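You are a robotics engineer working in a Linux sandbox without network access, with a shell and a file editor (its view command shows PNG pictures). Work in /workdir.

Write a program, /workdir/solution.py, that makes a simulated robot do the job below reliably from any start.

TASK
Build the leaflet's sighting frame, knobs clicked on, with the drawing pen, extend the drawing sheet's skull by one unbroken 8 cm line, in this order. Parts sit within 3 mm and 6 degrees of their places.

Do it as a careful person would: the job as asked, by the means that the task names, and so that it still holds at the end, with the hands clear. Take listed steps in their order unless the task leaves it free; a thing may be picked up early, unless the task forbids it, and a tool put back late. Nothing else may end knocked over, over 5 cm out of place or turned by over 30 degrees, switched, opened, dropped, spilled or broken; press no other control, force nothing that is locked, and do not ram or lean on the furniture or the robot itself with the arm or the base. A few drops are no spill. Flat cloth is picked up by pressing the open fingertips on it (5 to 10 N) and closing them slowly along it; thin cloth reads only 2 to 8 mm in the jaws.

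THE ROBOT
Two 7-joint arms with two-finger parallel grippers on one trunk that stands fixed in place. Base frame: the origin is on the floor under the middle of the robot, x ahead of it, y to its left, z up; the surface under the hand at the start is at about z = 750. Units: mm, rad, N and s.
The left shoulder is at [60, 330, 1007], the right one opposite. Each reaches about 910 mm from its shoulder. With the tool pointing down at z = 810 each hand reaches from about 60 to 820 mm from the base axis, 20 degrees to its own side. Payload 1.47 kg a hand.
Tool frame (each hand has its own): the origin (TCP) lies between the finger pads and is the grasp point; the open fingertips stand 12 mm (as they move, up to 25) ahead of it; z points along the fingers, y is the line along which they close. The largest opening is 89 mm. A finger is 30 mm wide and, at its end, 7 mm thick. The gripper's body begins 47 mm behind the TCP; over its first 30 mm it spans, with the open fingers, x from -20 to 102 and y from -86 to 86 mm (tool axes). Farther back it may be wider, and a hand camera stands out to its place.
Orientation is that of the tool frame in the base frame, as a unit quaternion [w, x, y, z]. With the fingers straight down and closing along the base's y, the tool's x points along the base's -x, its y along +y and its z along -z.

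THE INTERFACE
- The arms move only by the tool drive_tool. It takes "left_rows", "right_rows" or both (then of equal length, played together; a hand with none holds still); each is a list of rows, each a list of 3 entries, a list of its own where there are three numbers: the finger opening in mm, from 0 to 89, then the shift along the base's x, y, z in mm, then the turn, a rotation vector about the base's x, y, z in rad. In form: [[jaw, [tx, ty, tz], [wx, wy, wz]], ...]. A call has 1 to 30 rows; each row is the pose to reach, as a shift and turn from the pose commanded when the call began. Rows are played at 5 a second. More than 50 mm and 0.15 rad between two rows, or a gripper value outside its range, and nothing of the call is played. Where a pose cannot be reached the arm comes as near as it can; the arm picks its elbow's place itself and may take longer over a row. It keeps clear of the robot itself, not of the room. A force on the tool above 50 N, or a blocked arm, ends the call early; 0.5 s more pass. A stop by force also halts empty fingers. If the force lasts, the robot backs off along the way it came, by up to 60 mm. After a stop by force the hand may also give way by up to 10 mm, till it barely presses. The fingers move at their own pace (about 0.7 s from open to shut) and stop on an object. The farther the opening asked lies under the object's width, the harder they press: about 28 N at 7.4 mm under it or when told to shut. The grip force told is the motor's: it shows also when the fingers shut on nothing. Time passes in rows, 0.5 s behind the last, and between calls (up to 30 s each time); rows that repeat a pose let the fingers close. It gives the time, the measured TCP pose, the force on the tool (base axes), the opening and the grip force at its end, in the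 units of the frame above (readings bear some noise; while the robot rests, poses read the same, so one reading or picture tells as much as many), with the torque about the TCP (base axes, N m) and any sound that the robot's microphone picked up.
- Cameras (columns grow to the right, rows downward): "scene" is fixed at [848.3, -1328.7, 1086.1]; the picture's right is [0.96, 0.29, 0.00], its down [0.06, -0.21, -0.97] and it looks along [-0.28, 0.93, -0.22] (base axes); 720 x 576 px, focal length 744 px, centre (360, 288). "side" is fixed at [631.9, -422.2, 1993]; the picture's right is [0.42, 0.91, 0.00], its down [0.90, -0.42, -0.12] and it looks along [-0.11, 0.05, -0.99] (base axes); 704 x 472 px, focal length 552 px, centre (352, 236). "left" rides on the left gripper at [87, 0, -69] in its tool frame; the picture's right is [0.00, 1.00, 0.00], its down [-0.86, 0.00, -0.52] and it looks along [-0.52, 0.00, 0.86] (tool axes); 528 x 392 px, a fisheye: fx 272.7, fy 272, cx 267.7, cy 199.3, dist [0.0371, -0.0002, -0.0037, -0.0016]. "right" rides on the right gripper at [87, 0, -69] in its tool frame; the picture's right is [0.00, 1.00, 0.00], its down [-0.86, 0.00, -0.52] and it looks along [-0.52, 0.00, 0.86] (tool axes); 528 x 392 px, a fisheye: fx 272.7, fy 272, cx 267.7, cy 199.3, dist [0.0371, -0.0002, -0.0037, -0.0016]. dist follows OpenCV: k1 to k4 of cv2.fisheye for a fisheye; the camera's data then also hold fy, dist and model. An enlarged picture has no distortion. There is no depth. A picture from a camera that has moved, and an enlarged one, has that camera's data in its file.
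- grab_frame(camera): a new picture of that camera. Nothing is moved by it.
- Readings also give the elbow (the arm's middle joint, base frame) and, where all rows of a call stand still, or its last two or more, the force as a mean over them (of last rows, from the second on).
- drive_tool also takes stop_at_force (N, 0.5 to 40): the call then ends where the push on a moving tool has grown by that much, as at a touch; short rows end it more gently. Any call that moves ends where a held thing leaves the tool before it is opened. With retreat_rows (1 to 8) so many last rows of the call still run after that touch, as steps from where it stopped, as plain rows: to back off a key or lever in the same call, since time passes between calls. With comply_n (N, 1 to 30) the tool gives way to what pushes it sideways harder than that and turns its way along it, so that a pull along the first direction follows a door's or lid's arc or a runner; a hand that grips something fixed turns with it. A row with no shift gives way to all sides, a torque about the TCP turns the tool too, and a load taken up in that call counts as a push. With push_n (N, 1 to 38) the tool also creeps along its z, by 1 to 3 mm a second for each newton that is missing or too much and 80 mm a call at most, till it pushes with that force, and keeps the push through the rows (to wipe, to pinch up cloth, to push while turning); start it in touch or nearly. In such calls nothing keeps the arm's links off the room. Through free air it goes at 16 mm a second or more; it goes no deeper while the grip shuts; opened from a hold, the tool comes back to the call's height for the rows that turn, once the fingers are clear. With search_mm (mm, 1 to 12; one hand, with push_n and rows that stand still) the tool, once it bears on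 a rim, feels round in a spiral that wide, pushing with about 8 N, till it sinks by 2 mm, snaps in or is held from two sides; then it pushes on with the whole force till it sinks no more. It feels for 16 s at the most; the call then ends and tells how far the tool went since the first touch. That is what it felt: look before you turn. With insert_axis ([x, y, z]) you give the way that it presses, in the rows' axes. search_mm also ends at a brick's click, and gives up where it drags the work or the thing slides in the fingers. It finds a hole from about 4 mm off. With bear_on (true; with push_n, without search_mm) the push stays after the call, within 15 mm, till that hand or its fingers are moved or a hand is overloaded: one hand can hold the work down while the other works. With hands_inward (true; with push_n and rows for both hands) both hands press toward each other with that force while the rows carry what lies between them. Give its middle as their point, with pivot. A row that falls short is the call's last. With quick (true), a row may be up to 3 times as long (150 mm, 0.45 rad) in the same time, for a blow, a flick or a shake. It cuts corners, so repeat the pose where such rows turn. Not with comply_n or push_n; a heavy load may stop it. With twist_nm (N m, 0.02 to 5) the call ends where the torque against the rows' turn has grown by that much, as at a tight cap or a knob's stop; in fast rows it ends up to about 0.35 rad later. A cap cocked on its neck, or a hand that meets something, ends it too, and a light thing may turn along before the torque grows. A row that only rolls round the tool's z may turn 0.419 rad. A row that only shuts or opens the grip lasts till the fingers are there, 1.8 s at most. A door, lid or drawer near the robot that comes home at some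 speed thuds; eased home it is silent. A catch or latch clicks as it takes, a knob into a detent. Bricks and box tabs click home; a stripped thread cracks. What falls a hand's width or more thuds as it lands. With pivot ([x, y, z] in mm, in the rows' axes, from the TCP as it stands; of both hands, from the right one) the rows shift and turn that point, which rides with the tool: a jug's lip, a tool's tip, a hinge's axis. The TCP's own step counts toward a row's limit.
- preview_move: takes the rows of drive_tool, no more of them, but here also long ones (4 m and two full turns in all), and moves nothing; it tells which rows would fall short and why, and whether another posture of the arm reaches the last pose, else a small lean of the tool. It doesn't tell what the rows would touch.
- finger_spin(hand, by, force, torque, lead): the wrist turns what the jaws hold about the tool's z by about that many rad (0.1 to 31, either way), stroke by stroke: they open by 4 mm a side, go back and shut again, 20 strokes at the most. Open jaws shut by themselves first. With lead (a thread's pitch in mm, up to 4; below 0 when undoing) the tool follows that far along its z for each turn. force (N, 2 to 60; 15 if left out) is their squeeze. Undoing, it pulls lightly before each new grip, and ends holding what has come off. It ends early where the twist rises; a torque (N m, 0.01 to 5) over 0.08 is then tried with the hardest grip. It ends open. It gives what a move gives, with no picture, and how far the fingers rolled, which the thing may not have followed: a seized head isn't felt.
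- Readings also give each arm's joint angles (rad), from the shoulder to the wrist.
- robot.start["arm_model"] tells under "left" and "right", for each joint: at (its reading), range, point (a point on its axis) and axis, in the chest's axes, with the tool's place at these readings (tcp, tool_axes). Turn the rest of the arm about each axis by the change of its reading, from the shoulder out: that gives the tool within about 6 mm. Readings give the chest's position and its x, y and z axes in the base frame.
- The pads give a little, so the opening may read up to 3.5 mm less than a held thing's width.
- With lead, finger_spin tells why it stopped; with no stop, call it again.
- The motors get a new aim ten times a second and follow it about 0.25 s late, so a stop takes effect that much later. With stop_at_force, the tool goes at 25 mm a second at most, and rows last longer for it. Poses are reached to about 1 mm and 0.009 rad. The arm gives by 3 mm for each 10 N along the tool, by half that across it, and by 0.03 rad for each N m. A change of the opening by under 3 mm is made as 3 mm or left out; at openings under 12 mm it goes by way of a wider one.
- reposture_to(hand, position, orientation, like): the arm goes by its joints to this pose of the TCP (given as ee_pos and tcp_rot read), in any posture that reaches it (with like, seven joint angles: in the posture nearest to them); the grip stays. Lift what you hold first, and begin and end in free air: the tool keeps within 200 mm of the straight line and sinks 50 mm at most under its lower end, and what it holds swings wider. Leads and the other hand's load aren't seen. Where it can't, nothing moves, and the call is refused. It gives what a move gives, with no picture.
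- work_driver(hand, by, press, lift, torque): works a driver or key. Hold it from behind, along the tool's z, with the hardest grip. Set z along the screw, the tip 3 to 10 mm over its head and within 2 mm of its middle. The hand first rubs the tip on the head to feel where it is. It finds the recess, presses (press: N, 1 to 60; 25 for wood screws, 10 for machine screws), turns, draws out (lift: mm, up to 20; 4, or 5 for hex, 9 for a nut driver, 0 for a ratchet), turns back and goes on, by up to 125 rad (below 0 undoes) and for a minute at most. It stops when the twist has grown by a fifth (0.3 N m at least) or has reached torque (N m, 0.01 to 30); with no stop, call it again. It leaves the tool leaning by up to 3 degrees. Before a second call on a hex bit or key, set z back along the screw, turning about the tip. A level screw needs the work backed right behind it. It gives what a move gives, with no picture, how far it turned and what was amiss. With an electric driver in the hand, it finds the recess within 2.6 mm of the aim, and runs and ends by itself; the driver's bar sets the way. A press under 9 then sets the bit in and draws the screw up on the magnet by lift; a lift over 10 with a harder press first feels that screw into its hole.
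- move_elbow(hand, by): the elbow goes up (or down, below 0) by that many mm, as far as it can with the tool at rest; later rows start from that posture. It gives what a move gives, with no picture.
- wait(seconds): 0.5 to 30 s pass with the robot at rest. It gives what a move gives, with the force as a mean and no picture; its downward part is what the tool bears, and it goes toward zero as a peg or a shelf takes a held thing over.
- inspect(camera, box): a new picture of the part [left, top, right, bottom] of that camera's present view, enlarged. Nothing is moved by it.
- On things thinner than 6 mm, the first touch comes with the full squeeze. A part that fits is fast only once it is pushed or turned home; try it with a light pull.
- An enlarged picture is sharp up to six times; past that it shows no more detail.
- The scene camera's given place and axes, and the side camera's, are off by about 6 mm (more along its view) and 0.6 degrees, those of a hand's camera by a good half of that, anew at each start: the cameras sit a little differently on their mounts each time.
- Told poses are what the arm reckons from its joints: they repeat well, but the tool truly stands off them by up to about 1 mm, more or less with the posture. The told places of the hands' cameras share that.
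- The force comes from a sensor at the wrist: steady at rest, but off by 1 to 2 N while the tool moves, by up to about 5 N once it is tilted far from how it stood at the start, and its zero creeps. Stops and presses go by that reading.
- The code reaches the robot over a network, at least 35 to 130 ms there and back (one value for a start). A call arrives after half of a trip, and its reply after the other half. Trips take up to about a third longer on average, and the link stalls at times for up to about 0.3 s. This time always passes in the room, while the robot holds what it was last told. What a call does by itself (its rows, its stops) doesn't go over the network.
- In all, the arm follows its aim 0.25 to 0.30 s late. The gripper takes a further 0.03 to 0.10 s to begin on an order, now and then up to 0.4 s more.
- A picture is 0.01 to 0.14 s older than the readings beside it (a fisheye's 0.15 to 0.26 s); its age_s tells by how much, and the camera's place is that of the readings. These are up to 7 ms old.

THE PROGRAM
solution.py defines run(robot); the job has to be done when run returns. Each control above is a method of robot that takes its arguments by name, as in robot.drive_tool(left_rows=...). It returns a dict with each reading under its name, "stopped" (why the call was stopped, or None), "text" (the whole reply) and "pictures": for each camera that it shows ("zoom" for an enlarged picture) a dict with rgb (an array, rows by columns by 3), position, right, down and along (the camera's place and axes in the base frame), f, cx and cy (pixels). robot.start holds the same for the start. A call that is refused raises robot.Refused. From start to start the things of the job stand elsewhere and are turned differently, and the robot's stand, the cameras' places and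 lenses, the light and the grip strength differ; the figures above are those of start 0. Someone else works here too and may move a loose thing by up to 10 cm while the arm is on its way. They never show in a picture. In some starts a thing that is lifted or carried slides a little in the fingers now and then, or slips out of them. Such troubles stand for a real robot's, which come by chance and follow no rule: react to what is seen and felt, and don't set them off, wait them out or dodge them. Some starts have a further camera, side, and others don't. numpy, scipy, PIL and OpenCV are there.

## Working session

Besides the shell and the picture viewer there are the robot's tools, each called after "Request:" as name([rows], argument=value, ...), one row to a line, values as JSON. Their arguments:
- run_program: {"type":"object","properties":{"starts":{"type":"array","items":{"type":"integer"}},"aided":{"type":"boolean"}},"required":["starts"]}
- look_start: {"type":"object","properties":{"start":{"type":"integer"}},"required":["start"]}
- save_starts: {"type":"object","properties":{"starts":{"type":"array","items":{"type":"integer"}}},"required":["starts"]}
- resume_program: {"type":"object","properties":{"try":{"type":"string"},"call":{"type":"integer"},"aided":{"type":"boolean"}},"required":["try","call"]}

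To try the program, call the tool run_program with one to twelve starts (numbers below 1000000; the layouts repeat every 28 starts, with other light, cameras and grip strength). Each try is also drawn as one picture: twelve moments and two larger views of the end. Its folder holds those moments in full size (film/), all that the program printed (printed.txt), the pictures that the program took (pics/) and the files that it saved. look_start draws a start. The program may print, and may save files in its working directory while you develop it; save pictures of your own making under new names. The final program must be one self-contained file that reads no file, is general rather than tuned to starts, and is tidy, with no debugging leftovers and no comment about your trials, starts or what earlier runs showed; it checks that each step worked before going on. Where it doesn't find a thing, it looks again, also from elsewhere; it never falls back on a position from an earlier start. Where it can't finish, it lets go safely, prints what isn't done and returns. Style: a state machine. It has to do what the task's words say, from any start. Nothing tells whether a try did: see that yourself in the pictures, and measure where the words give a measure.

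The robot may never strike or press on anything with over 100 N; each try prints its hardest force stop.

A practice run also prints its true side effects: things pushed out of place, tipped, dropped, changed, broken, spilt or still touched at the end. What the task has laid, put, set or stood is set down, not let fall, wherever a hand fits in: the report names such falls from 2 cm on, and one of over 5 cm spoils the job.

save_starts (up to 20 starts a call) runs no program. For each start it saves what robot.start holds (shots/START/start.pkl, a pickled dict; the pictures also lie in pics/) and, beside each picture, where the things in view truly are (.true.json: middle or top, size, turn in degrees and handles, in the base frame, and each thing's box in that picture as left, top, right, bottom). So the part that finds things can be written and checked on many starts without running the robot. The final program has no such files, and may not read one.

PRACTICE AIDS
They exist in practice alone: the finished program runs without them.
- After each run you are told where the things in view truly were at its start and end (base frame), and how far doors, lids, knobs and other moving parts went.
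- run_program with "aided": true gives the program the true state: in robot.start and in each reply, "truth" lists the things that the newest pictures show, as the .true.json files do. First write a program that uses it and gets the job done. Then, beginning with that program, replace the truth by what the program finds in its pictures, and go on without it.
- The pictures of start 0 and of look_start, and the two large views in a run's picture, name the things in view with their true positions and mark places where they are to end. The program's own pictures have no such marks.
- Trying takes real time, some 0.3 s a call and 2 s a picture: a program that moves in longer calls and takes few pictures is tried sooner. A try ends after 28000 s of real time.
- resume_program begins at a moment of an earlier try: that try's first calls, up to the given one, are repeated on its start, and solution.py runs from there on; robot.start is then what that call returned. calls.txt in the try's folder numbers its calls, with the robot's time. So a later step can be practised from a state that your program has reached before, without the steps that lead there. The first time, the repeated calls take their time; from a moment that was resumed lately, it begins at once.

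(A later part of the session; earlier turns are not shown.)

```bash
cd /workdir && cat src/a_geometry.py src/b_shapes.py src/b_solids.py
```

```text
"""Builds the leaflet's sighting frame, then extends the skull sketch with the drawing pen.

Units are mm, rad, N and s.  A pose is a 4 x 4 matrix in the base frame unless its name or
comment says otherwise.  Everything is found with the two hand cameras: coarsely by colour and
pattern on a rectified view of the table, then finely by fitting the edges of the parts' shapes.
"""
import time
from dataclasses import dataclass, replace
from functools import cached_property
from itertools import product

import cv2
import numpy as np
from scipy.linalg import eigvalsh
from scipy.ndimage import gaussian_filter1d
from scipy.spatial.transform import Rotation

UP = np.array([0.0, 0.0, 1.0])


class Trouble(Exception):
    """A step did not work out."""


class Blocked(Trouble):
    """There is no free way for a hand; it has not moved."""


# ---------------------------------------------------------------------------- poses

def pose(shift=(0, 0, 0), turn=(0, 0, 0)):
    T = np.eye(4)
    T[:3, :3] = Rotation.from_rotvec(turn).as_matrix()
    T[:3, 3] = shift
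    return T


def flat(x, y, z, yaw=0.0):
    return pose((x, y, z), (0, 0, yaw))


def inverse(T):
    return np.linalg.inv(T)


def apply(T, points):
    return np.asarray(points, float) @ T[:3, :3].T + T[:3, 3]


def shifted(T, by):
    T = T.copy()
    T[:3, 3] += by
    return T


def raised(T, dz):
    return shifted(T, UP * dz)


def backed(T, distance):
    return T @ pose((0, 0, -distance))


def at_height(T, z):
    return raised(T, z - T[2, 3])


def turn_between(A, B):
    """The rotation vector, in base axes, that takes A's orientation to B's."""
    return Rotation.from_matrix(B[:3, :3] @ A[:3, :3].T).as_rotvec()


def yaw_of(T):
    return np.arctan2(T[1, 0], T[0, 0])


def levelled(T, z):
    return flat(*T[:2, 3], z, yaw_of(T))


def lean_of(T):
    return np.arccos(np.clip(T[2, 2], -1, 1))


def norm(v):
    return np.linalg.norm(v, axis=-1)


def unit(v):
    v = np.asarray(v, float)
    return v / np.maximum(norm(v), 1e-9)[..., None]


def wrap(angle, period=2 * np.pi):
    return (angle + period / 2) % period - period / 2


def hand_down(point, yaw=0.0, pitch=0.0, roll=0.0):
    """A tool pose whose fingers point down, with the camera looking toward `yaw`.

    A positive pitch leans the hand away from its camera's side, which lifts the camera.
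    """
    return flat(*point, yaw) @ pose(turn=(roll, 0, 0)) @ pose(turn=(0, np.pi + pitch, 0))


# ---------------------------------------------------------------------------- shapes

class Shape:
    """The edges that a thing shows to a camera, and the solids that hide what is behind it."""

    SPACING = 2.0

    def __init__(self, on_hand=False, vivid=False):
        self.on_hand = on_hand
        self.vivid = vivid          # whether, from afar, it stands out by its hue rather than its brightness
        self.marks, self.cones, self.boxes, self.drums = [], [], [], []

    def _mark(self, points, along, faces, dark=0.0, sharp=True):
        """Edge points between two faces; unless sharp, they show only as part of the outline."""
        columns = (points, along, dark, faces[0], faces[-1], sharp)
        self.marks.append(np.stack([np.broadcast_to(c, points.shape) for c in columns], 1))
        return self

    def line(self, a, b, faces=(0.0,), dark=0.0, spacing=SPACING):
        """A straight edge; `dark` points to its darker side where that is known."""
        a, b = np.array(a, float), np.array(b, float)
        n = max(2, int(norm(b - a) / spacing))
        return self._mark(a + (b - a) * ((np.arange(n) + 0.5) / n)[:, None], unit(b - a), faces, dark)

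    def hole(self, centre, radius, face=UP):
        """The rim of a round hole in a face."""
        out = np.roll(circle(max(16, int(5 * radius))), 1 + np.abs(face).argmax(), axis=1)
        return self._mark(centre + radius * out, np.cross(face, out), [face], -out)

    def block(self, low, high):
        self.boxes.append((low, high))
        return self

    def box(self, low, high, axes=(0, 1, 2), spacing=SPACING):
        """A block with its edges along the given axes."""
        corners, eye = np.array([low, high], float), np.eye(3)
        for k in axes:
            i, j = (k + 1) % 3, (k + 2) % 3
            for si, sj in ((0, 0), (0, 1), (1, 0), (1, 1)):
                ends = corners.copy()
                ends[:, i], ends[:, j] = corners[si, i], corners[sj, j]
                self.line(*ends, [eye[i] * (2 * si - 1), eye[j] * (2 * sj - 1)], spacing=spacing)
        return self.block(low, high)

    def dark_bar(self, low, high, axis, spacing):
        """The outline of a dark bar along an axis, too thin to hide anything."""
        bar = Shape().box(low, high, (axis,), spacing)
        for marks in bar.marks:
            faces = marks[0, 3:5]
            self._mark(marks[:, 0], marks[:, 1], faces, -faces.sum(0), sharp=False)
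        return self

    def turned(self, *profile):
        """A body turned about z, from its (radius, height) corners going up the outside."""
        corners = np.array(profile, float)
        normals = unit(np.diff(corners, axis=0) @ [[0, -1], [1, 0]])
        for (radius, z), pair in zip(corners[1:], zip(normals, normals[1:])):
            out = circle(max(16, int(5 * radius)))
            self._mark(radius * out + z * UP, np.cross(UP, out), [n[0] * out + n[1] * UP for n in pair],
                       sharp=pair[0] @ pair[1] < 0.75)
        for a, b, normal in zip(corners, corners[1:], normals):
            if normal[0] > 0.05:
                self.cones.append((a, b, normal))
                cuts = np.linspace(a, b, 2 + int(abs(a[0] - b[0])))
                self.drums += [(min(p[0], q[0]), p[1], q[1]) for p, q in zip(cuts, cuts[1:])]
        return self

    @property
    def points(self):
        return np.concatenate(self.marks)[:, 0]

    def edges(self, eye):
        """Points, directions and dark sides of the edges visible from `eye`."""
        marks = np.concatenate(self.marks)
        facing = np.einsum('nfi,ni->nf', marks[:, 3:5], unit(eye - marks[:, 0]))
        shown = (facing.max(1) > 0.02) & ((marks[:, 5, 0] > 0) | (facing.min(1) < 0))
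        found = [marks[shown | ~marks[:, 3].any(1), :3]]
        for a, b, normal in self.cones:
            cosine = (a[0] - normal[1] / normal[0] * (eye[2] - a[1])) / max(norm(eye[:2]), 1e-6)
            n = max(1, int(norm(b - a) / self.SPACING * 1.5))
            for side in (-1, 1) if abs(cosine) < 1 else ():
                angle = np.arctan2(eye[1], eye[0]) + side * np.arccos(cosine)
                axes = np.array([[np.cos(angle), np.sin(angle), 0], UP])
                points = (a + (b - a) * ((np.arange(n) + 0.5) / n)[:, None]) @ axes
                found.append(np.stack([points, 0 * points + unit(b - a) @ axes, 0 * points], 1))
        found = np.concatenate(found)
        found = found[~self.hides(found[:, 0], eye, slack=0.3)]
        return found[:, 0], found[:, 1], found[:, 2]

    def hides(self, points, eye, slack=0.0):
        """Which points have one of the solids, shrunk by `slack`, between them and the eye."""
        ray = eye - points
        ray = np.where(np.abs(ray) < 1e-9, 1e-9, ray)
        points = points + slack * unit(ray)
        hidden = np.zeros(points.shape[:-1], bool)
        for low, high in np.array(self.boxes, float):
            a, b = (low + slack - points) / ray, (high - slack - points) / ray
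            enter, leave = np.minimum(a, b).max(-1), np.maximum(a, b).min(-1)
            hidden |= (enter < leave) & (leave > 0) & (enter < 1)
        spot, level = points[..., :2], ray[..., :2]
        nearest = -np.sum(spot * level, -1) / np.sum(level ** 2, -1)
        for radius, z0, z1 in self.drums:
            a, b = (z0 - points[..., 2]) / ray[..., 2], (z1 - points[..., 2]) / ray[..., 2]
            first, last = np.maximum(np.minimum(a, b), 0), np.minimum(np.maximum(a, b), 1)
            gap = norm(spot + np.clip(nearest, first, last)[..., None] * level)
            hidden |= (first < last) & (gap < radius - slack)
        return hidden


def circle(count):
    angle = np.linspace(0, 2 * np.pi, count, endpoint=False)
    return np.column_stack([np.cos(angle), np.sin(angle), 0 * angle])


def fingertip(opening):
    """How far the fingertips stand ahead of the TCP; they swing on 55 mm links."""
    return np.sqrt(55 ** 2 - (opening / 2 - 9) ** 2) - 30.1


def finger_outline(opening):
    """The fingers' outline as the hand camera sees it, in the tool frame."""
    shape, h, tip = Shape(on_hand=True), opening / 2, fingertip(opening) - 1
    for a, b, dark in (((-14.6, h, tip - 30), (-14.6, h, tip - 4), (0, 1, 0)),
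                       ((-12, h, tip), (11, h, tip), (0, 0, -1)),
                       ((16, h + 6.93, tip - 14), (16, h + 6.93, tip - 4), (0, -1, 0)),
                       ((16, h + 2.5, tip - 1.2), (16, h + 6, tip - 1.2), (0, 0, -1))):
        for side in ((1, 1, 1), (1, -1, 1)):
            shape.line(np.multiply(a, side), np.multiply(b, side), dark=np.multiply(dark, side),
                       spacing=0.8)
    return shape


def finger_blocks(opening):
    """The fingers, their links and the palm in the tool frame, a little enlarged."""
    shape, h, tip = Shape(), opening / 2, fingertip(opening)
    for side in (-1, 1):
        for x, y0, y1, z1 in ((17.5, h - 0.8, h + 8, tip + 1), (12, h, h + 16, tip - 8),
                              (17, h + 5, h + 48, tip - 36), (17, 7, 60, -40)):
            ys = sorted((side * y0, side * y1))
            shape.block((-x, ys[0], -80), (x, ys[1], z1))
    return shape.block((-30, -55, -150), (33, 55, -44))


# ---------------------------------------------------------------------------- clearance
# A solid is a box given as a 4 x 4 matrix: its three half edges, then its middle.

FAR = 60.0


def solid(low, high):
    low, high = np.array(low, float), np.array(high, float)
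    return pose((low + high) / 2) @ np.diag([*np.abs(high - low) / 2, 1])


def upright(half_x, half_y, height):
    return solid((-half_x, -half_y, 0), (half_x, half_y, height))


def beam(a, b, half_thick, half_wide):
    """A box from point a to point b, whose width lies level."""
    a, b = np.array(a, float), np.array(b, float)
    side = unit(np.cross(b - a, UP) + 1e-6)
    T = pose((a + b) / 2)
    T[:3, :3] = np.column_stack([(b - a) / 2, half_wide * side, half_thick * unit(np.cross(b - a, side))])
    return T


def gaps(moving, fixed):
    """For each fixed solid, a lower bound of its distance from the moving ones, FAR at most."""
    moving, fixed = np.reshape(moving, (-1, 4, 4))[:, :3], np.reshape(fixed, (-1, 4, 4))[:, :3]
    between = moving[:, None, :, 3] - fixed[None, :, :, 3]
    spans = np.abs(moving[:, None, :, :3]).sum(-1) + np.abs(fixed[None, :, :, :3]).sum(-1)
    i, j = np.nonzero(np.all(np.abs(between) < spans + FAR, axis=-1))
    a, b = moving[i, :, :3].transpose(0, 2, 1), fixed[j, :, :3].transpose(0, 2, 1)
    axes = unit(np.concatenate([a, b, np.cross(a[:, :, None], b[:, None]).reshape(-1, 9, 3)], 1))
    reach = np.abs(axes @ np.concatenate([a, b], 1).transpose(0, 2, 1)).sum(-1)
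    apart = np.abs(axes @ between[i, j, :, None])[..., 0] - reach
    found = np.full(len(fixed), FAR)
    np.minimum.at(found, j, apart.max(1, initial=-FAR))
    return found


def hand_solids(opening):
    """The gripper, its camera and the last joint in the tool frame."""
    h, tip = opening / 2, fingertip(opening)
    found = [solid((-20, -50, -77), (29, 50, -47)), solid((-37, -50, -152), (37, 50, -77)),
             solid((-56, -17, -119), (-33, 17, -82)), solid((-50, -50, -260), (50, 50, -152)),
             beam((80.5, 0, -89), (102, 0, -77), 12.5, 14), beam((36, 0, -122), (82, 0, -92), 7, 14)]
    for side in (-1, 1):
        found += [solid((-16, side * h, tip - 40), (16, side * (h + 7.5), tip)),
                  solid((-12, side * h, tip - 40), (12, side * (h + 16), tip - 8)),
                  solid((-19, side * h, -80), (19, side * max(60, h + 42), tip - 37))]
    return np.array(found)
```

```bash
cd /workdir && cat src/c_fit.py src/d_parts.py
```

```text
# ---------------------------------------------------------------------------- pictures

def camera_pose(picture):
    T = np.eye(4)
    axes = np.column_stack([picture['right'], picture['down'], picture['along']])
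    T[:3, :3] = Rotation.from_matrix(axes).as_matrix()
    T[:3, 3] = picture['position']
    return T


def likeness(rgb, colour):
    """How well pixels match a colour, from 0 to 1; their brightness counts for less than their hue."""
    apart = np.log((rgb + 10) / np.add(colour, 10, dtype=np.float32))
    brighter = apart.mean(-1, keepdims=True)
    return np.exp(-0.5 * ((norm(apart - brighter) / 0.18) ** 2 + (brighter[..., 0] / 0.6) ** 2))


class Shot:
    """A picture with the pose of its camera, and of the hand and jaws that it rides on."""

    def __init__(self, picture, camera, tool, opening):
        self.picture, self.camera, self.tool, self.opening = picture, camera, tool, opening
        self.rgb = np.asarray(picture['rgb'], np.float32)
        self.size = np.array(self.rgb.shape[1::-1])
        self.eye = camera[:3, 3]

    @cached_property
    def smooth(self):
        return cv2.GaussianBlur(self.rgb, (0, 0), 0.7)

    @cached_property
    def hues(self):
        """The picture with its shadows and highlights toned down."""
        logs = np.log(self.smooth + 10)
        return 100 * (logs - 0.8 * logs.mean(2, keepdims=True))

    def scale(self, T):
        """How many pixels a millimetre takes at the pose T."""
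        return self.picture['f'] / norm(T[:3, 3] - self.eye)

    def project(self, points):
        lens = self.picture
        d = (np.asarray(points, float) - self.eye) @ self.camera[:3, :3]
        if lens.get('model') == 'fisheye':
            radius = np.maximum(norm(d[..., :2]), 1e-9)
            angle = np.arctan2(radius, d[..., 2])
            scale = angle * np.polyval([*lens['dist'][::-1], 1], angle ** 2) / radius
        else:
            scale = 1 / np.maximum(d[..., 2], 1e-3)
        focal = [lens['f'], lens.get('fy', lens['f'])]
        return d[..., :2] * scale[..., None] * focal + [lens['cx'] - 0.5, lens['cy'] - 0.5]

    def inside(self, pixels, margin=2):
        return np.all((pixels >= margin) & (pixels <= self.size - 1 - margin), axis=-1)

    def sample(self, pixels, image=None):
        grid = pixels.reshape(-1, pixels.shape[-2], 2).astype(np.float32)
        found = cv2.remap(self.rgb if image is None else image, grid[..., 0], grid[..., 1],
                          cv2.INTER_LINEAR, borderMode=cv2.BORDER_REPLICATE)
        return found.reshape(*pixels.shape[:-1], -1)

    def sees_pixels(self, pixels):
        """Which pixels are in the picture and show something other than the hand."""
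        mask = np.ones(self.rgb.shape[:2], np.float32)
        for low, high in finger_blocks(self.opening).boxes:
            corners = np.stack(np.meshgrid(*np.linspace(low, high, 4).T), -1).reshape(-1, 3)
            outline = np.clip(self.project(apply(self.tool, corners)), -9999, 9999).astype(np.int32)
            cv2.fillConvexPoly(mask, cv2.convexHull(outline), 0)
        return self.inside(pixels) & (self.sample(pixels, mask)[..., 0] > 0.99)

    def sees(self, points, others=()):
        """Which points are in the picture and hidden neither by the hand nor by `others`."""
        seen = self.inside(self.project(points))
        for T, shape in [(self.tool, finger_blocks(self.opening)), *others]:
            back = inverse(T)
            seen &= ~shape.hides(apply(back, points), apply(back, self.eye))
        return seen


# ---------------------------------------------------------------------------- edge fitting

GOOD_FIT = 0.4

# How far a pose may be off, along and about the axes, when it is fitted anew.
ON_A_TOP = (3, 3, 0.5, 0.002, 0.002, 0.03)
IN_A_SLOT = (2, 2, 0.3, 0.025, 0.005, 0.02)
JUST_PLACED = (1.5, 1.5, 1.5, 0.015, 0.015, 0.03)
LEANING = (1, 1, 0.3, 0.003, 0.003, 0.01)
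ANYHOW = (2.5, 2.5, 8, 0.1, 0.1, 0.05)
IN_THE_JAWS = (1.5, 0.15, 3, 0.0012, 0.02, 0.0012)
SWUNG = (3, 0.3, 3, 0.003, 0.04, 0.003)
PRISED = (2, 0.2, 2, 0.05, 0.02, 0.05)
SLID_DOWN = (0.2, 0.15, 3, 0.0012, 0.004, 0.0012)


class EdgeProfiles:
    """Brightness steps across a shape's expected edges, in a set of pictures."""

    SMOOTH = 1.0         # px
    WEAKEST = 1.6        # grey levels per px

    def __init__(self, views, T, frame, spread, others):
        rows = [self._locate(shot, shape, T, frame, others) for shot, shape in views]
        self.count = sum(len(row[0]) for row in rows)
        self.in_view = np.mean([row[4] for row in rows])
        if self.count < 8:
            return
        self.slope = np.vstack([row[3] for row in rows])
        self.half = int(np.clip(3 * np.percentile(norm(self.slope * spread), 90), 8, 130))
        steps = np.vstack([self._steps(shot, shot.hues if shape.vivid and shot.scale(T) < 2.5 else shot.smooth, *row[:3])
                           for (shot, shape), row in zip(views, rows) if len(row[0])])
        self._find_peaks(steps)

    @staticmethod
    def _locate(shot, shape, T, frame, others):
        """Pixels, normals, polarity and pose derivative of the edge points in view, and their share."""
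        points, along, dark = shape.edges(apply(inverse(T), shot.eye))
        points, along, dark = apply(T, points), along @ T[:3, :3].T, dark @ T[:3, :3].T
        pixels = shot.project(points)
        tangent = shot.project(points + 0.05 * along) - pixels
        scale = shot.picture['f'] / norm(points - shot.eye)
        seen = shot.inside(pixels, 6) if shape.on_hand else shot.sees(points, others)
        keep = seen & (norm(tangent) > 0.01 * scale)
        points, pixels, dark = points[keep], pixels[keep], dark[keep]
        normal = unit(tangent[keep]) @ [[0, 1], [-1, 0]]

        def across(step):
            return np.sum((shot.project(points + 0.01 * step) - pixels) * normal, axis=1) * 100

        axes = frame[:3, :3].T
        slope = [across(axis) for axis in axes]
        slope += [100 * across(np.cross(axis, points - frame[:3, 3]) / 100) for axis in axes]
        return pixels, normal, np.sign(across(dark)), np.column_stack(slope), seen.sum() / max(1, len(seen))

    def _steps(self, shot, image, pixels, normal, polarity):
        offsets = np.arange(-self.half, self.half + 1)
        line = pixels[:, None] + normal[:, None] * offsets[:, None]
        tangent = (normal @ [[0, -1], [1, 0]])[:, None]
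        colours = np.mean([shot.sample(line + k * tangent, image) for k in (-3, -1.5, 0, 1.5, 3)], 0)
        change = gaussian_filter1d(colours, self.SMOOTH, axis=1, order=1)
        steps = norm(change) / np.sqrt(3)
        steps[change.sum(2) * polarity[:, None] > 0] = 0
        return steps * shot.inside(line)

    def _find_peaks(self, steps):
        """For every place on every profile: where the nearest step is, and how clear."""
        left, mid, right = steps[:, :-2], steps[:, 1:-1], steps[:, 2:]
        rival = cv2.dilate(steps.astype(np.float32), np.ones((1, 9)))[:, 1:-1]
        peak = (mid > left) & (mid >= right) & (mid > self.WEAKEST) & (mid > 0.5 * rival)
        index = np.arange(mid.shape[1])
        exact = index + 0.5 * (left - right) / np.minimum(left - 2 * mid + right, -1e-6)
        before = np.maximum.accumulate(np.where(peak, index, -999), axis=1)
        after = np.minimum.accumulate(np.where(peak, index, 999)[:, ::-1], axis=1)[:, ::-1]
        nearest = np.where(index - before < after - index, before, after)
        none = np.abs(nearest) == 999
        nearest[none] = 0
        self.offset = np.take_along_axis(exact, nearest, 1) - (self.half - 1)
        height = np.take_along_axis(mid, nearest, 1)
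        self.clarity = np.where(none, 0, height / (height + 2.0))

    def match(self, moves, width):
        """Target offsets and their weights, for each of several trial moves of the shape."""
        expected = moves @ self.slope.T
        column = np.clip(np.rint(expected).astype(int) + self.half - 1, 0, 2 * self.half - 2)
        row = np.arange(self.count)
        target = self.offset[row, column]
        return target, self.clarity[row, column] * np.exp(-0.5 * ((target - expected) / width) ** 2)

    def solve(self, spread, prior, so_far):
        """The best move within `spread`, and how well each edge point supports it, from 0 to 1."""
        def merit(moves, width):
            support = self.match(moves, width)[1].mean(1)
            return support - 0.004 * np.sum(((moves + so_far) / prior) ** 2, axis=1)

        moves = np.random.default_rng(0).normal(size=(2500, 6)) * spread * 1.2
        moves[0] = 0
        width = max(2.0, self.half / 16)
        moves = moves[np.r_[0, np.argsort(-merit(moves, width))[:40]]]
        trust = min(1.0, 60 / self.count)
        for width in np.geomspace(1.5 * width, 1.2, 12):
            target, weight = self.match(moves, width)
            weight *= trust * 2 / width ** 2
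            system = np.einsum('mn,ni,nj->mij', weight, self.slope, self.slope, optimize=True)
            system += np.diag(prior ** -2.0)
            pull = (weight * target) @ self.slope - so_far / prior ** 2
            moves = np.linalg.solve(system, pull[..., None])[..., 0]
        best = np.argmax(merit(moves, 1.5))
        return moves[best], self.match(moves[best:best + 1], 1.5)[1][0]

    def weakest(self, support):
        """The support of the edges that fix the shape's place in the direction that is least sure."""
        slope = self.slope[:, :3]
        return eigvalsh((slope.T * support) @ slope, slope.T @ slope + 1e-6 * np.eye(3))[0]


@dataclass
class Fit:
    pose: np.ndarray
    support: float = 0.0
    weakest: float = 0.0
    in_view: float = 0.0
    tone: float = 1.0               # how well the colour matches

    @property
    def evidence(self):
        """The support, discounted where it is one-sided, much of the shape is hidden or its colour is wrong."""
        return min(self.support, 1.6 * self.weakest) * min(1.0, self.in_view / 0.7) * min(1.0, 0.3 + self.tone)


def fit_shape(views, guess, prior, frame=None, others=()):
    """Fit a shape's pose to pictures of it.

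    `views` lists (shot, shape).  `prior` is how far the guess may be off along and about the axes
    of `frame` (the guess's own by default).  `others` lists (pose, shape) of things in the way.
    """
    frame = guess if frame is None else frame
    prior = np.maximum(np.asarray(prior, float), 1e-5)
    total, found = np.zeros(6), Fit(guess)
    for share in (1.0, 0.25, 0.05):
        profiles = EdgeProfiles(views, found.pose, frame, prior * share, others)
        if profiles.count < 8:
            return Fit(guess)
        move, support = profiles.solve(prior * share, prior, total)
        total += move
        found = Fit(frame @ pose(move[:3], move[3:]) @ inverse(frame) @ found.pose, support.mean(),
                    profiles.weakest(support), profiles.in_view)
    return found


# ---------------------------------------------------------------------------- the kit
# Each thing's frame has its origin in the middle of its underside.

TABLE_Z, TABLE_FRONT = 750.0, 270.0      # the front edge is no farther out than this
SHEET_Z = TABLE_Z + 0.3
POST_X, POST_Y, ROD_Y = 80.0, 48.0, -52.0
BEECH, BRASS, RED, STEEL = (190, 147, 100), (145, 106, 34), (165, 56, 45), (66, 63, 62)
GLASS, GREEN = (90, 88, 82), (50, 58, 47)


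def plate_shape(half_x, half_y, height):
    return Shape().box((-half_x, -half_y, 0), (half_x, half_y, height), spacing=4)


def base_shape():
    shape = plate_shape(99.8, 74.8, 22)
    corners = 9.4 * np.array([(1, 1, 0), (-1, 1, 0), (-1, -1, 0), (1, -1, 0)])
    for x in (-POST_X, POST_X):
        middle = np.array([x, POST_Y, 22])
        for a, b in zip(corners, np.roll(corners, 1, axis=0)):
            shape.line(middle + a, middle + b, [UP], dark=-unit(a + b), spacing=1.2)
    return shape.hole((0, ROD_Y, 22), 5.3)


def leaflet_shape():
    shape = Shape()
    for x in (-210, 210):
        shape.line((x, -96, 2), (x, 96, 2), spacing=5).line((x, -96, 2), (x, 38, 265), spacing=5)
    for z in range(30, 260, 30):
        shape.block((-208, 0.51 * z - 95, z - 30), (208, 97 - 0.23 * z, z))
    return shape.line((-210, -96, 2), (210, -96, 2), spacing=8).line((-210, 38, 265), (210, 38, 265), spacing=8)


def post_shape():
    """Two flanges with a groove between them on either side, flared at the top, and a pin."""
    shape = Shape().box((-9, -9, 0), (9, 9, 142.4), axes=(2,), spacing=4)
    for sx, sy in ((1, 1), (1, -1), (-1, 1), (-1, -1)):
        front, side = (sx, 0, 0), (0, sy, 0)
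        for a, b, faces, spacing in (((9, 9, 0), (9, 2.4, 0), [front], 0.7), ((9, 9, 0), (0, 9, 0), [side], 0.9),
                                     ((9, 2.4, 0), (9, 2.4, 130), [front], 8),
                                     ((9, 9, 142.4), (0, 9, 142.4), [UP], 1.2),
                                     ((9, 3.8, 142.4), (0, 3.8, 142.4), [UP], 1.2),
                                     ((9, 9, 142.4), (9, 3.8, 142.4), [UP], 1)):
            shape.line(np.multiply(a, (sx, sy, 1)), np.multiply(b, (sx, sy, 1)), faces, spacing=spacing)
    return shape.turned((4, 143), (4, 159.8), (2.2, 163.7), (0, 163.7))


def bottom_rail_shape():
    shape = Shape().box((-69.7, -6.9, 0.3), (69.7, 6.9, 19.2), spacing=3)
    return shape.box((-75, -2, 1.3), (-70, 2, 18.7), spacing=1).box((70, -2, 1.3), (75, 2, 18.7), spacing=1)


def pane_shape():
    """A clear plate with a grid of dark bars in it."""
    shape = Shape().box((-74.7, -2, 0), (74.7, 2, 104), spacing=6)
    shape.boxes = []
    for x in np.arange(-65, 66, 26):
        shape.dark_bar((x - 0.5, -2.1, 0), (x + 0.5, 2.1, 104), 2, 8)
        shape.dark_bar((x - 0.5, -2.1, 103.9), (x + 0.5, 2.1, 104), 1, 0.8)
    for z in np.arange(13, 92, 26):
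        shape.dark_bar((-70, -2.1, z - 0.5), (70, 2.1, z + 0.5), 0, 8)
    return shape


def pane_top_shape():
    """What is clear to see of the pane edge on: its top, with the ends of the bars."""
    shape = Shape().box((-74.6, -2, 102.9), (74.6, 2, 103), axes=(0, 1), spacing=4)
    for x in np.arange(-65, 66, 26):
        shape.dark_bar((x - 0.5, -2.1, 103.9), (x + 0.5, 2.1, 104), 1, 0.6)
    return shape


def top_rail_shape():
    shape = Shape().box((-94.8, -9.9, 0), (94.8, 9.9, 10), spacing=3)
    return shape.hole((-POST_X, 0, 10), 4.75).hole((POST_X, 0, 10), 4.75)


def knob_shape():
    shape = Shape(vivid=True).hole((0, 0, 0), 4.4, -UP)
    return shape.turned((0, 0), (7, 0), (7, 3), (9.5, 7), (10, 12), (8.5, 17), (4, 20), (0, 20))


def rod_shape():
    return Shape().turned((0, 0), (3.6, 0), (5, 1.6), (5, 71.4), (3.6, 73), (0, 73))


def sleeve_shape():
    shape = Shape().turned((0, 0), (8.9, 0), (8.9, 39.3), (8.2, 40), (0, 40))
    return shape.hole((0, 0, 40), 5.9).hole((0, 0, 0), 5.9, -UP)


def peep_shape():
    shape = Shape().turned((0, 0), (8.95, 0), (8.95, 19), (6.3, 21.5)).hole((0, 0, 0), 5.7, -UP)
    out = circle(60)[:, [0, 2, 1]]
    out = out[out[:, 2] > -0.8]
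    for side in (-1, 1):
        shape._mark((0, 2 * side, 34) + 14.5 * out, np.cross((0, 1, 0), out), [(0, side, 0), out])
        shape.hole((0, 2 * side, 34), 4.4, np.array([0, side, 0]))
    return shape.block((-10, -2, 22), (10, 2, 44)).block((-14, -2, 28), (14, 2, 38))


def pen_shape():
    """The pen as if it stood on its tip, with the cap on its back end."""
    return Shape().turned((0, 0), (0.4, 0), (2.1, 5.5), (3.8, 13.5), (5.1, 31.5), (5.8, 60), (5.95, 102),
                          (6.4, 102.2), (6.55, 144.5), (5, 146.5), (0, 146.5))


@dataclass(eq=False)
class Thing:
    name: str
    shape: Shape
    solids: list
    pose: np.ndarray = None
    colour: tuple = None

    def lattice(self, steps):
        """Points in each of its solids, at these shares of their half edges."""
        return np.concatenate([apply(box, list(product(steps, repeat=3))) for box in self.solids])


@dataclass(eq=False)
class Part(Thing):
    width: float = 0.0              # between the jaws while it stands
    grips: list = ()                # tool poses in its frame while it stands, the best first
    turns: int = 2                  # in how many turns about z it looks the same
    flips: bool = False             # whether it looks the same upside down
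    rests: list = ()                # how it is turned when it lies on a level top
    leans: list = ()                # and when it stands or is propped up
    rights: float = 0.0             # from how many degrees of tilt it rights itself
    holds: list = ()                # where on its long axis it can be taken while it lies
    slot: tuple = ()                # where it comes on the board
    seat: tuple = ()                # where it goes on the base
    entry: float = 0.0              # how far over its seat it first meets the frame
    mates: list = ()                # the parts that guide it there
    in_grooves: bool = False        # whether it goes between them
    fall: float = 0.0               # how far over its seat the hand has to let go
    peek: float = 0.0               # how far to its side the hand goes to see it
    edge_on: Shape = None           # what is seen of it from right above, if less than its shape
    tint: tuple = None              # for parts that may stand beside the board
    last_seen: np.ndarray = None    # where to look first while its pose is unknown
    done: bool = False

    @property
    def height(self):
        return max(box[2, 3] + box[2, 2] for box in self.solids)

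    @property
    def middle(self):
        return UP * self.height / 2

    @property
    def size(self):
        """How far it reaches from its middle."""
        return max(norm(np.abs(box[:3, 3] - self.middle) + np.diag(box)[:3]) for box in self.solids)


ROUND = 16
STANDING = np.eye(4)


def tipped(tilts, spin=0.0):
    """A part spun about its z axis, then tipped over by each of the tilts, in degrees."""
    return [pose(turn=(0, np.radians(tilt), 0)) @ pose(turn=UP * np.radians(spin)) for tilt in tilts]


def rolled(rolls, slope=0.0):
    """A part rolled about its x axis by each of the angles, with that axis sloping; in degrees."""
    return [pose(turn=(0, np.radians(slope), 0)) @ pose(turn=(np.radians(roll), 0, 0)) for roll in rolls]


def grips_at(z, yaws=(0.0,), pitches=(0.0, 0.25, -0.25, 0.45), x=0.0):
    return [hand_down((x, 0, z), yaw, pitch) for pitch in pitches for yaw in yaws]


def knob_grips():
    """The bulb sits just behind the fingertips; in tight places, near a corner of the pads."""
    ways = ((0, 0, 8), (0, 8, 8), (0, -8, 8), (0.3, -8, 6.3), (-0.3, 8, 6.3), (0.55, -10, 6.3), (-0.55, 10, 6.3))
    return [hand_down((0, 0, 11), 0.0, pitch) @ pose((-aside, 0, behind - fingertip(20)))
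            for pitch, aside, behind in ways]


def kit():
    """The frame's parts in the leaflet's order."""
    posts = [Part('post', post_shape(), [upright(9, 9, 142), upright(4, 4, 164)], colour=BEECH, width=18,
                  grips=grips_at(125, (0.0, np.pi / 2)), rests=[*tipped((90,)), *tipped((90,), 90)],
                  leans=[*tipped((0, 20, 50, 78, 102, 130, 160)), *tipped((78, 102), 90)],
                  holds=[(0, 0, z) for z in (100, 70, 130, 40)], slot=(x, 80, 4), seat=(side * POST_X, POST_Y, 4),
                  entry=18) for x, side in ((130, -1), (55, 1))]
    rail = dict(colour=BEECH, flips=True, rests=rolled((90, 0)), mates=posts,
                leans=[*rolled((45,)), *(T for slope in (12, 35, 60) for T in rolled((0, 90), slope))])
    bottom_rail = Part('bottom rail', bottom_rail_shape(), [upright(75, 7, 19.5)], width=14,
                       grips=[hand_down((-42, 0, 36), 0.0, 0.27)], holds=[(x, 0, 10) for x in (0, 25, -25, 50, -50)],
                       slot=(-90, -55, 18), seat=(0, POST_Y, 22), entry=146, in_grooves=True, fall=10, **rail)
    pane = Part('grid pane', pane_shape(), [upright(75, 2, 104)], colour=GLASS, width=4, grips=grips_at(102, x=15),
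                flips=True, leans=[*rolled((90, 76, 58, 38, 18, 0)), *rolled((90, 0), 12), *rolled((0,), 90)],
                holds=[(15, 0, 92), (50, 0, 92), (-50, 0, 92), (63, 0, 52), (-63, 0, 52)], slot=(-85, 80, 4),
                seat=(0, POST_Y, 42), entry=126, mates=posts, in_grooves=True, peek=50, edge_on=pane_top_shape())
    top_rail = Part('top rail', top_rail_shape(), [upright(95, 10, 10)], width=20,
                    grips=[*grips_at(24), hand_down((0, 0, 26.5))], holds=[(x, 0, 5) for x in (0, 25, -25, 55, -55)],
                    slot=(-80, 10, 25), seat=(0, POST_Y, 146), entry=22, **rail)
    knobs = [Part('knob', knob_shape(), [upright(10, 10, 20)], colour=BRASS, width=20, grips=knob_grips(), turns=ROUND,
                  rests=tipped((84,)), leans=tipped((0, 107, 146, 180)), rights=18, holds=[(0, 0, 11)], slot=(x, -60, 18),
                  seat=(post.seat[0], POST_Y, 156), entry=12, mates=[post], tint=(-0.7, 1.7, -1.0))
             for x, post in zip((80, 140), posts)]
    rod = Part('sight rod', rod_shape(), [upright(5, 5, 73)], colour=BRASS, width=10, grips=grips_at(70), turns=ROUND,
               flips=True, rests=tipped((90,)), leans=tipped((0, 20, 45, 70)), holds=[(0, 0, z) for z in (52, 36, 66)],
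               slot=(70, 15, 4), seat=(0, ROD_Y, 4), entry=18)
    sleeve = Part('sight sleeve', sleeve_shape(), [upright(9, 9, 40)], colour=RED, width=18, grips=grips_at(42),
                  turns=ROUND, flips=True, rests=tipped((90,)), leans=tipped((0, 30, 60)),
                  holds=[(0, 0, z) for z in (28, 20, 36)], slot=(135, 15, 18), seat=(0, ROD_Y, 22), entry=55,
                  mates=[rod], tint=(1.0, -1.7, 0.7))
    peep = Part('peep sight', peep_shape(), [upright(9, 9, 20), solid((-15, -2, 21), (15, 2, 48))], colour=STEEL,
                width=4, grips=grips_at(50, pitches=(0.0, -0.25, 0.25, 0.45)), rests=tipped((102,), 90), leans=[*tipped((0, 70, 135), 90), *tipped((80,))],
                holds=[(0, 0, 8), (0, 0, 2)], slot=(20, -75, 18), seat=(0, ROD_Y, 62), entry=15, mates=[rod])
    return [*posts, bottom_rail, pane, top_rail, *knobs, rod, sleeve, peep]


def drawing_pen():
    return Part('drawing pen', pen_shape(), [upright(6, 6, 146)], colour=GREEN, turns=ROUND, rests=tipped((90,)),
                leans=tipped((78, 102)), holds=[(0, 0, 84)])


def board_solids():
    """The board, with the pegs and supports that its parts come on."""
    pegs = [flat(x, y, 18) @ upright(4, 4, 11) for x, y in ((80, -60), (140, -60), (135, 15), (20, -75))]
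    return [upright(180, 115, 18), *pegs, *(flat(x, 10, 18) @ upright(4, 18, 7) for x in (-125, -35))]
```

```bash
cd /workdir && cat src/e_search.py src/f_arm.py
```

```text
# ---------------------------------------------------------------------------- coarse search

class TopView:
    """A picture laid out on level planes round a point of the table."""

    def __init__(self, shot, centre, reach, cell):
        self.shot, self.cell = shot, cell
        self.half = int(reach / cell) + 1
        steps = np.arange(-self.half, self.half + 1) * cell
        self.grid = np.stack(np.meshgrid(centre[0] + steps, centre[1] + steps), -1)

    def colours(self, z):
        """The colours on the plane at height z, and where it is in view."""
        points = np.dstack([self.grid, np.full(self.grid.shape[:2], z)])
        pixels = self.shot.project(points)
        return self.shot.sample(pixels), self.shot.sees_pixels(pixels)


class OutlineSearch(TopView):
    """Slides a thing's outline, and its colour if it has one, over a picture, up to `reach` from a point."""

    DIRECTIONS = 12

    def __init__(self, shot, thing, centre, reach, cell):
        super().__init__(shot, centre, reach + 1.3 * max(norm(thing.shape.points)) + 8 * cell, cell)
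        self.thing, self.centre, self.steps = thing, centre, int(reach / cell)
        self.core = thing.lattice((-0.45, 0.45)) if thing.colour else np.zeros((0, 3))
        self.planes = {}

    def plane(self, z):
        """For each direction, how clearly the colour changes that way and not across it; last, its likeness."""
        if z not in self.planes:
            colours, seen = self.colours(z)
            logs = cv2.GaussianBlur(np.log(colours + 10), (0, 0), 1.2)
            dx, dy = (np.gradient(logs, axis=k) for k in (1, 0))
            xx, xy, yy = (dx * dx).sum(2), (dx * dy).sum(2), (dy * dy).sum(2)
            change = np.array([np.sqrt(np.abs(x * x * xx + 2 * x * y * xy + y * y * yy))
                               for x, y, _ in circle(2 * self.DIRECTIONS)[:self.DIRECTIONS].tolist()])
            change = np.maximum(change - np.roll(change, self.DIRECTIONS // 2, axis=0), 0)
            layers = [*change / (change + 0.05), likeness(colours, self.thing.colour or STEEL)]
            self.planes[z] = np.where(seen, layers, np.float32(0.2))
        return self.planes[z]

    def scores(self, T, rows, columns):
        """How well the picture shows the thing when its pose T is shifted by these many cells."""
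        eye = self.shot.eye - self.cell * np.array([columns.mean(), rows.mean(), 0])
        points, along, _ = self.thing.shape.edges(apply(inverse(T), eye))
        pick = slice(None, None, max(1, len(points) // 60))
        across = np.cross(along[pick] @ T[:3, :3].T, apply(T, points[pick]) - eye)
        layers = np.rint(np.arctan2(across[:, 1], across[:, 0]) / np.pi * self.DIRECTIONS).astype(int)
        layers = [*layers % self.DIRECTIONS, *[-1] * len(self.core)]
        points = apply(T, np.vstack([points[pick], self.core]))
        ray, levels = points - eye, np.round(points[:, 2] / 4) * 4
        spots = points + ray * ((levels - points[:, 2]) / ray[:, 2])[:, None]
        firsts = np.rint((spots - self.centre)[:, :2] / self.cell).astype(int) + self.half + (columns[0], rows[0])
        cuts = [self.plane(z)[k, j:j + len(rows), i:i + len(columns)] for z, k, (i, j) in zip(levels, layers, firsts)]
        outline, core = cuts[:len(across)], cuts[len(across):]
        match = sum(outline, np.zeros((len(rows), len(columns)))) / max(1, len(outline))
        return match * (np.sqrt(sum(core) / len(core)) if core else 1)

    def best(self, rest, yaws, count, tiles=1):
        """The best poses, with their scores, for a shape that rests as in `rest` on the centre's level.

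        A tall shape looks different across the picture and needs more than one tile.
        """
        poses = [flat(*self.centre, yaw) @ rest for yaw in yaws]
        bands = np.array_split(np.arange(-self.steps, self.steps + 1), tiles)
        scores = np.array([np.block([[self.scores(T, rows, columns) for columns in bands] for rows in bands])
                           for T in poses])
        top = scores.max(0)
        peaks = np.argwhere(top == cv2.dilate(top, np.ones((9, 9))))
        return [(top[j, i], shifted(poses[scores[:, j, i].argmax()], [*(np.array([i, j]) - self.steps) * self.cell, 0]))
                for j, i in peaks[np.argsort(-top[tuple(peaks.T)])[:count]]]


def search_colour(shot, tint, size, around, reach, count=4):
    """Points near `around`, at its height, where a spot under `size` wide stands out in a tint.

    `tint` weighs the logarithms of red, green and blue.
    """
    view = TopView(shot, around, reach, 1.5)
    colours, seen = view.colours(around[2])
    spot = cv2.GaussianBlur(np.log(colours + 10) @ np.float32(tint), (0, 0), 2.5)
    r = int(size / 2 / view.cell)
    spot = seen * (spot - cv2.dilate(spot, cv2.circle(np.zeros((2 * r + 1,) * 2, np.uint8), (r, r), r, 1)))
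    peaks = np.argwhere((spot == cv2.dilate(spot, np.ones((r, r)))) & (spot > 0.18))
    peaks = peaks[np.argsort(-spot[tuple(peaks.T)])[:count]]
    return [np.r_[view.grid[j, i], around[2]] for j, i in peaks]


class InkView(TopView):
    """A top view of the drawing sheet: where there is paper, and how dark the lines on it are."""

    def __init__(self, shot, centre, reach, others):
        super().__init__(shot, centre, reach, 0.4)
        colours, seen = self.colours(SHEET_Z)
        coarse = np.dstack([self.grid, np.full(seen.shape, SHEET_Z)])[::4, ::4]
        free = cv2.resize(shot.sees(coarse, others).astype(np.uint8), seen.shape, interpolation=cv2.INTER_NEAREST)
        seen = cv2.erode(free & seen, disc(15), borderValue=0) > 0
        blank = cv2.medianBlur(colours.astype(np.uint8), 31).astype(np.float32)
        grey = blank.mean(2)
        white = (blank[..., 0] < 1.4 * blank[..., 2]) & (grey > 0.5 * np.percentile(grey, 95))
        self.paper = seen & (cv2.erode(white.astype(np.uint8), disc(15)) > 0)
        self.no_paper = seen & ~self.paper
        self.ink = self.paper * (1 - cv2.GaussianBlur(colours.mean(2), (0, 0), 1.0) / np.maximum(grey, 1))

    def at(self, image, points):
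        """The values of one of the view's images at points of the sheet; 0 outside the view."""
        cells = ((points[..., :2] - self.grid[0, 0]) / self.cell).astype(np.float32)
        return cv2.remap(image.astype(np.float32), cells, None, cv2.INTER_LINEAR)

    @cached_property
    def sketch(self):
        """The points of the largest drawing in view."""
        grain = np.median(np.abs(self.ink[self.paper])) if self.paper.any() else 0
        labels = cv2.connectedComponents((self.ink > max(0.03, 6 * grain)).astype(np.uint8))[1]
        lines = ((np.bincount(labels.ravel()) > 25)[labels] & (labels > 0)).astype(np.uint8)
        labels = cv2.connectedComponents(cv2.dilate(lines, disc(28)))[1] * lines
        sizes = np.bincount(labels[labels > 0], minlength=2)
        points = self.grid[labels == max(1, sizes.argmax())]
        return np.column_stack([points, np.full(len(points), SHEET_Z)])

    def shows_all(self):
        """Whether there is a sketch with paper in view all round it, so that none of it can be hidden."""
        return len(self.sketch) > 1500 and self.at(self.paper, self.sketch[::10, None] + 5 * circle(8)).min() > 0.5

    def follow(self, start, end):
        """How far toward `end` the ink runs from `start` without a gap; None if too much is hidden."""
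        if self.at(self.paper, strip(start, end, 0, 6)).min() < 0.5:
            return None
        ink = self.ink > 0.1
        labels = cv2.connectedComponents(cv2.dilate(ink.astype(np.uint8), disc(1)))[1] * ink
        points = self.grid[ink & np.isin(labels, labels[norm(self.grid - start[:2]) < 7])]
        return max((np.r_[point, SHEET_Z] for point in points), key=lambda point: point @ (end - start), default=start)


def strip(start, end, spare, half_width):
    """A grid of points along a line, row by row across it, but for `spare` mm at either end."""
    along = unit(end - start)
    middle = start + np.arange(spare, norm(end - start) - spare, 0.3)[:, None] * along
    return middle[:, None] + np.arange(-half_width, half_width, 0.2)[:, None] * np.cross(UP, along)


def loose_end(sketch):
    """The point where a stroke of a sketch ends in the open, and its heading there."""
    def openness(point):
        near = (sketch - point)[norm(sketch - point) < 18, :2]
        return norm(near.mean(0)) - 3 * np.sqrt(eigvalsh(np.cov(near.T, bias=True))[0])

    end = max(sketch[::2], key=openness)
    return end, unit(end - sketch[norm(sketch - end) < 12].mean(0))


def disc(radius):
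    return cv2.getStructuringElement(cv2.MORPH_ELLIPSE, (2 * radius + 1,) * 2)


# ---------------------------------------------------------------------------- arms

class ArmModel:
    """Kinematics of one arm, for postures with the elbow up and the third joint at zero."""

    FREE = [0, 1, 3, 4, 5, 6]
    STRAIGHT_ELBOW = 0.4

    def __init__(self, start, side):
        told = start['arm_model'][side]
        chest = np.eye(4)
        chest[:3, :3], chest[:3, 3] = np.transpose(start['chest axes']), start['chest position']
        self.rest, self.limits = np.array(told['at']), np.array(told['range'])
        self.points = apply(chest, told['point'])
        self.axes = unit(np.array(told['axis']) @ chest[:3, :3].T)
        turn = Rotation.from_matrix(np.transpose(told['tool_axes'])).as_rotvec()
        self.tool = chest @ pose(told['tcp'], turn)

    def forward(self, joints):
        """The tool's pose, and a point on each joint's axis with its direction."""
        turns = Rotation.from_rotvec(self.axes * (joints - self.rest)[:, None]).as_matrix()
        T, step, points, axes = np.eye(4), np.eye(4), [], []
        for turn, point, axis in zip(turns, self.points, self.axes):
            points.append(apply(T, point))
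            axes.append(T[:3, :3] @ axis)
            step[:3, :3], step[:3, 3] = turn, point - turn @ point
            T = T @ step
        return T @ self.tool, np.array(points), np.array(axes)

    def solve(self, T):
        """Joint angles for a tool pose; None where it is out of reach, or takes the wrist near the other shoulder."""
        out = T[:3, 3] - self.points[0]
        joints = np.array([self.axes[0, 2] * np.arctan2(out[1], out[0]), 0.2, 0, 1.6, 0, 1.3, 0])
        now, _, axes = self.forward(joints)
        joints[6] = turn_between(now, T) @ axes[6]
        for _ in range(25):
            now, points, axes = self.forward(joints)
            miss = np.r_[(T[:3, 3] - now[:3, 3]) / 300, turn_between(now, T)]
            if np.abs(miss).max() < 1e-3:
                joints[6] = wrap(joints[6])
                apart = norm(points[4, :2] * (1, -1) - self.points[0, :2])
                return joints if self.margin(joints) > 0 and apart > 250 else None
            slope = np.vstack([np.cross(axes, now[:3, 3] - points).T / 300, axes.T])[:, self.FREE]
            step = np.linalg.solve(slope.T @ slope + 1e-3 * np.eye(6), slope.T @ miss)
            joints[self.FREE] += step * min(1.0, 0.5 / np.abs(step).max())
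        return None

    def solids(self, joints, opening):
        """The hand, wrist and forearm in a posture."""
        T, points, _ = self.forward(joints)
        return [*T @ hand_solids(opening), beam(points[3], points[4], 55, 60), beam(points[4], points[6], 55, 60)]

    def margin(self, joints):
        """How far, in rad, a posture is from joint limits and from a straight elbow or wrist."""
        return min((joints - self.limits[:, 0]).min(), (self.limits[:, 1] - joints).min(),
                   joints[3] - self.STRAIGHT_ELBOW - 0.2, abs(joints[5]) + 0.02)


class Arm:
    """One arm with its gripper and hand camera."""

    def __init__(self, robot, side):
        self.robot, self.side = robot, side
        self.model = ArmModel(robot.start, side)
        self.reply = robot.start
        self.aim = self.tool
        self.jaw = self.opening
        self.lens = robot.start['pictures'][side]
        self.told_mount = inverse(self.model.tool) @ camera_pose(self.lens)
        self.mount = self.told_mount
        self.settled = True
        self.sounds = ''
        self.part = None            # what the jaws hold
        self.held = None            # its pose in the tool frame

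    def _read(self, name):
        return np.array(self.reply[f'{self.side}_{name}'], float)

    @property
    def tool(self):
        w, x, y, z = self._read('tcp_rot')
        return pose(self._read('ee_pos'), Rotation.from_quat([x, y, z, w]).as_rotvec())

    @property
    def joints(self):
        return self._read('joint angles')

    @property
    def force(self):
        return self._read('contact_force')

    @property
    def opening(self):
        return float(self._read('gripper_width'))

    @property
    def shoulder(self):
        return self.model.points[0]

    def load(self):
        """The solids that the hand carries, in the tool frame."""
        return [self.held @ box for box in self.part.solids] if self.part else []

    def hang(self):
        """How far under the TCP the load may hang once it has slid and swung."""
        return norm(corners(self.part, self.held)).max() + 30 if self.part else 1.0

    def solids(self):
        """The arm and its load where they are."""
        return [*self.model.solids(self.joints, self.opening), *(self.tool @ box for box in self.load())]

    def screens(self):
        """What the held part hides from the camera."""
        return [(self.tool @ self.held, self.part.shape)] if self.part else []

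    def _call(self, control, aim, **arguments):
        """Run a control; returns whether it was stopped or fell short."""
        self.reply = getattr(self.robot, control)(**arguments)
        self.settled = False
        self.sounds += self.reply.get('heard') or ''
        aim = self.tool if aim is None else aim
        short = any('out of reach' in name for name in self.reply) and norm((self.tool - aim)[:3, 3]) > 2
        stopped = bool(self.reply['stopped'] or short)
        self.aim = self.tool if stopped else aim
        if self.part and self.opening < 1.5:
            raise Trouble(f'the {self.part.name} slipped out of the fingers')
        return stopped

    def follow(self, poses, **options):
        """Drive through the poses, one to a row."""
        rows = [[float(self.jaw), (T[:3, 3] - self.aim[:3, 3]).tolist(),
                 turn_between(self.aim, T).tolist()] for T in poses]
        aim = None if 'push_n' in options or 'comply_n' in options else poses[-1]
        return self._call('drive_tool', aim, **{f'{self.side}_rows': rows}, **options)

    def move(self, T, step=30.0, **options):
        """Go straight to a pose, at `step` mm to a row or as near to that as one call allows."""
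        shift, turn = T[:3, 3] - self.aim[:3, 3], turn_between(self.aim, T)
        n = int(np.clip(np.ceil(max(norm(shift) / step, norm(turn) / 0.1)), 1, 30))
        start = self.aim
        return self.follow([pose(start[:3, 3] + shift * k / n, turn * k / n) @ shifted(start, -start[:3, 3])
                            for k in range(1, n + 1)], **options)

    def go(self, T, **options):
        """Like move, but with no call where the hand is there already."""
        return self.move(T, **options) if norm((T - self.aim)[:3, 3]) > 1 else None

    def swing(self, start, end):
        """Follow the tool's way from one posture to another, in legs that each end in its posture."""
        postures = np.linspace(start, end, 200)
        poses = [self.model.forward(joints)[0] for joints in postures]
        rows = np.cumsum([max(norm((b - a)[:3, 3]) / 36, norm(turn_between(a, b)) / 0.11)
                          for a, b in zip(poses, poses[1:])])
        marks = 1 + np.flatnonzero(np.diff(rows.astype(int), append=-1))
        for leg in np.array_split(marks, 1 + len(marks) // 10):
            stopped = self.follow([poses[k] for k in leg]) or self.reposture(postures[leg[-1]])
            if stopped:
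                return stopped
        return None

    def reposture(self, joints):
        """Bring the elbow back to where the posture has it, with the tool in its place."""
        if np.abs(self.joints - joints).max() < 0.15:
            return None
        x, y, z, w = Rotation.from_matrix(self.aim[:3, :3]).as_quat().tolist()
        try:
            return self._call('reposture_to', self.aim, hand=self.side, position=self.aim[:3, 3].tolist(),
                              orientation=[w, x, y, z], like=joints.tolist())
        except self.robot.Refused:
            return None

    def set_jaw(self, opening):
        self.jaw = opening
        return self.follow([self.aim] * 2)

    def rest(self):
        """Let the arm come to rest; the force is then read as a mean."""
        return self._call('wait', self.aim, seconds=0.5)

    def _shot(self, picture):
        tool = camera_pose(picture) @ inverse(self.told_mount)
        return Shot(picture, tool @ self.mount, tool, self.opening)

    def _settle(self):
        if not self.settled:
            time.sleep(0.35)
            self.settled = True

    def look(self):
        self._settle()
        return self._shot(self.robot.grab_frame(camera=self.side)['pictures'][self.side])

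    def zoom(self, points, margin=10.0):
        """An enlarged picture of these points with `margin` mm round them; None if out of view."""
        view = Shot(self.lens, self.tool @ self.mount, self.tool, self.opening)
        points = np.atleast_2d(points)
        pixels = view.project(points)
        spare = (margin * self.lens['f'] / norm(points - view.eye))[:, None]
        low = np.maximum((pixels - spare).min(0), 0)
        high = np.minimum((pixels + spare).max(0), view.size)
        if np.any(high - low < 4):
            return None
        half = np.minimum(max(44, (high - low).max() / 2), view.size / 2)
        middle = np.clip((low + high) / 2, half, view.size - half)
        self._settle()
        box = np.rint(np.r_[middle - half, middle + half]).astype(int).tolist()
        return self._shot(self.robot.inspect(camera=self.side, box=box)['pictures']['zoom'])

    def calibrate(self):
        """Find how the camera sits on the hand from its view of the open fingers."""
        outline, views = finger_outline(self.opening), []
        for side in (-1, 1):
            finger = [(x, side * (self.opening / 2 + 3), z) for x, z in ((16, 11), (-15, -18))]
            shot = self.zoom(apply(self.tool, finger), 8)
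            views.append((Shot(shot.picture, self.told_mount, np.eye(4), shot.opening), outline))
        found = fit_shape(views, np.eye(4), [5, 5, 5, 0.012, 0.012, 0.012], frame=self.told_mount)
        if found.support < 0.7:
            return False
        self.mount = inverse(found.pose) @ self.told_mount
        return True
```

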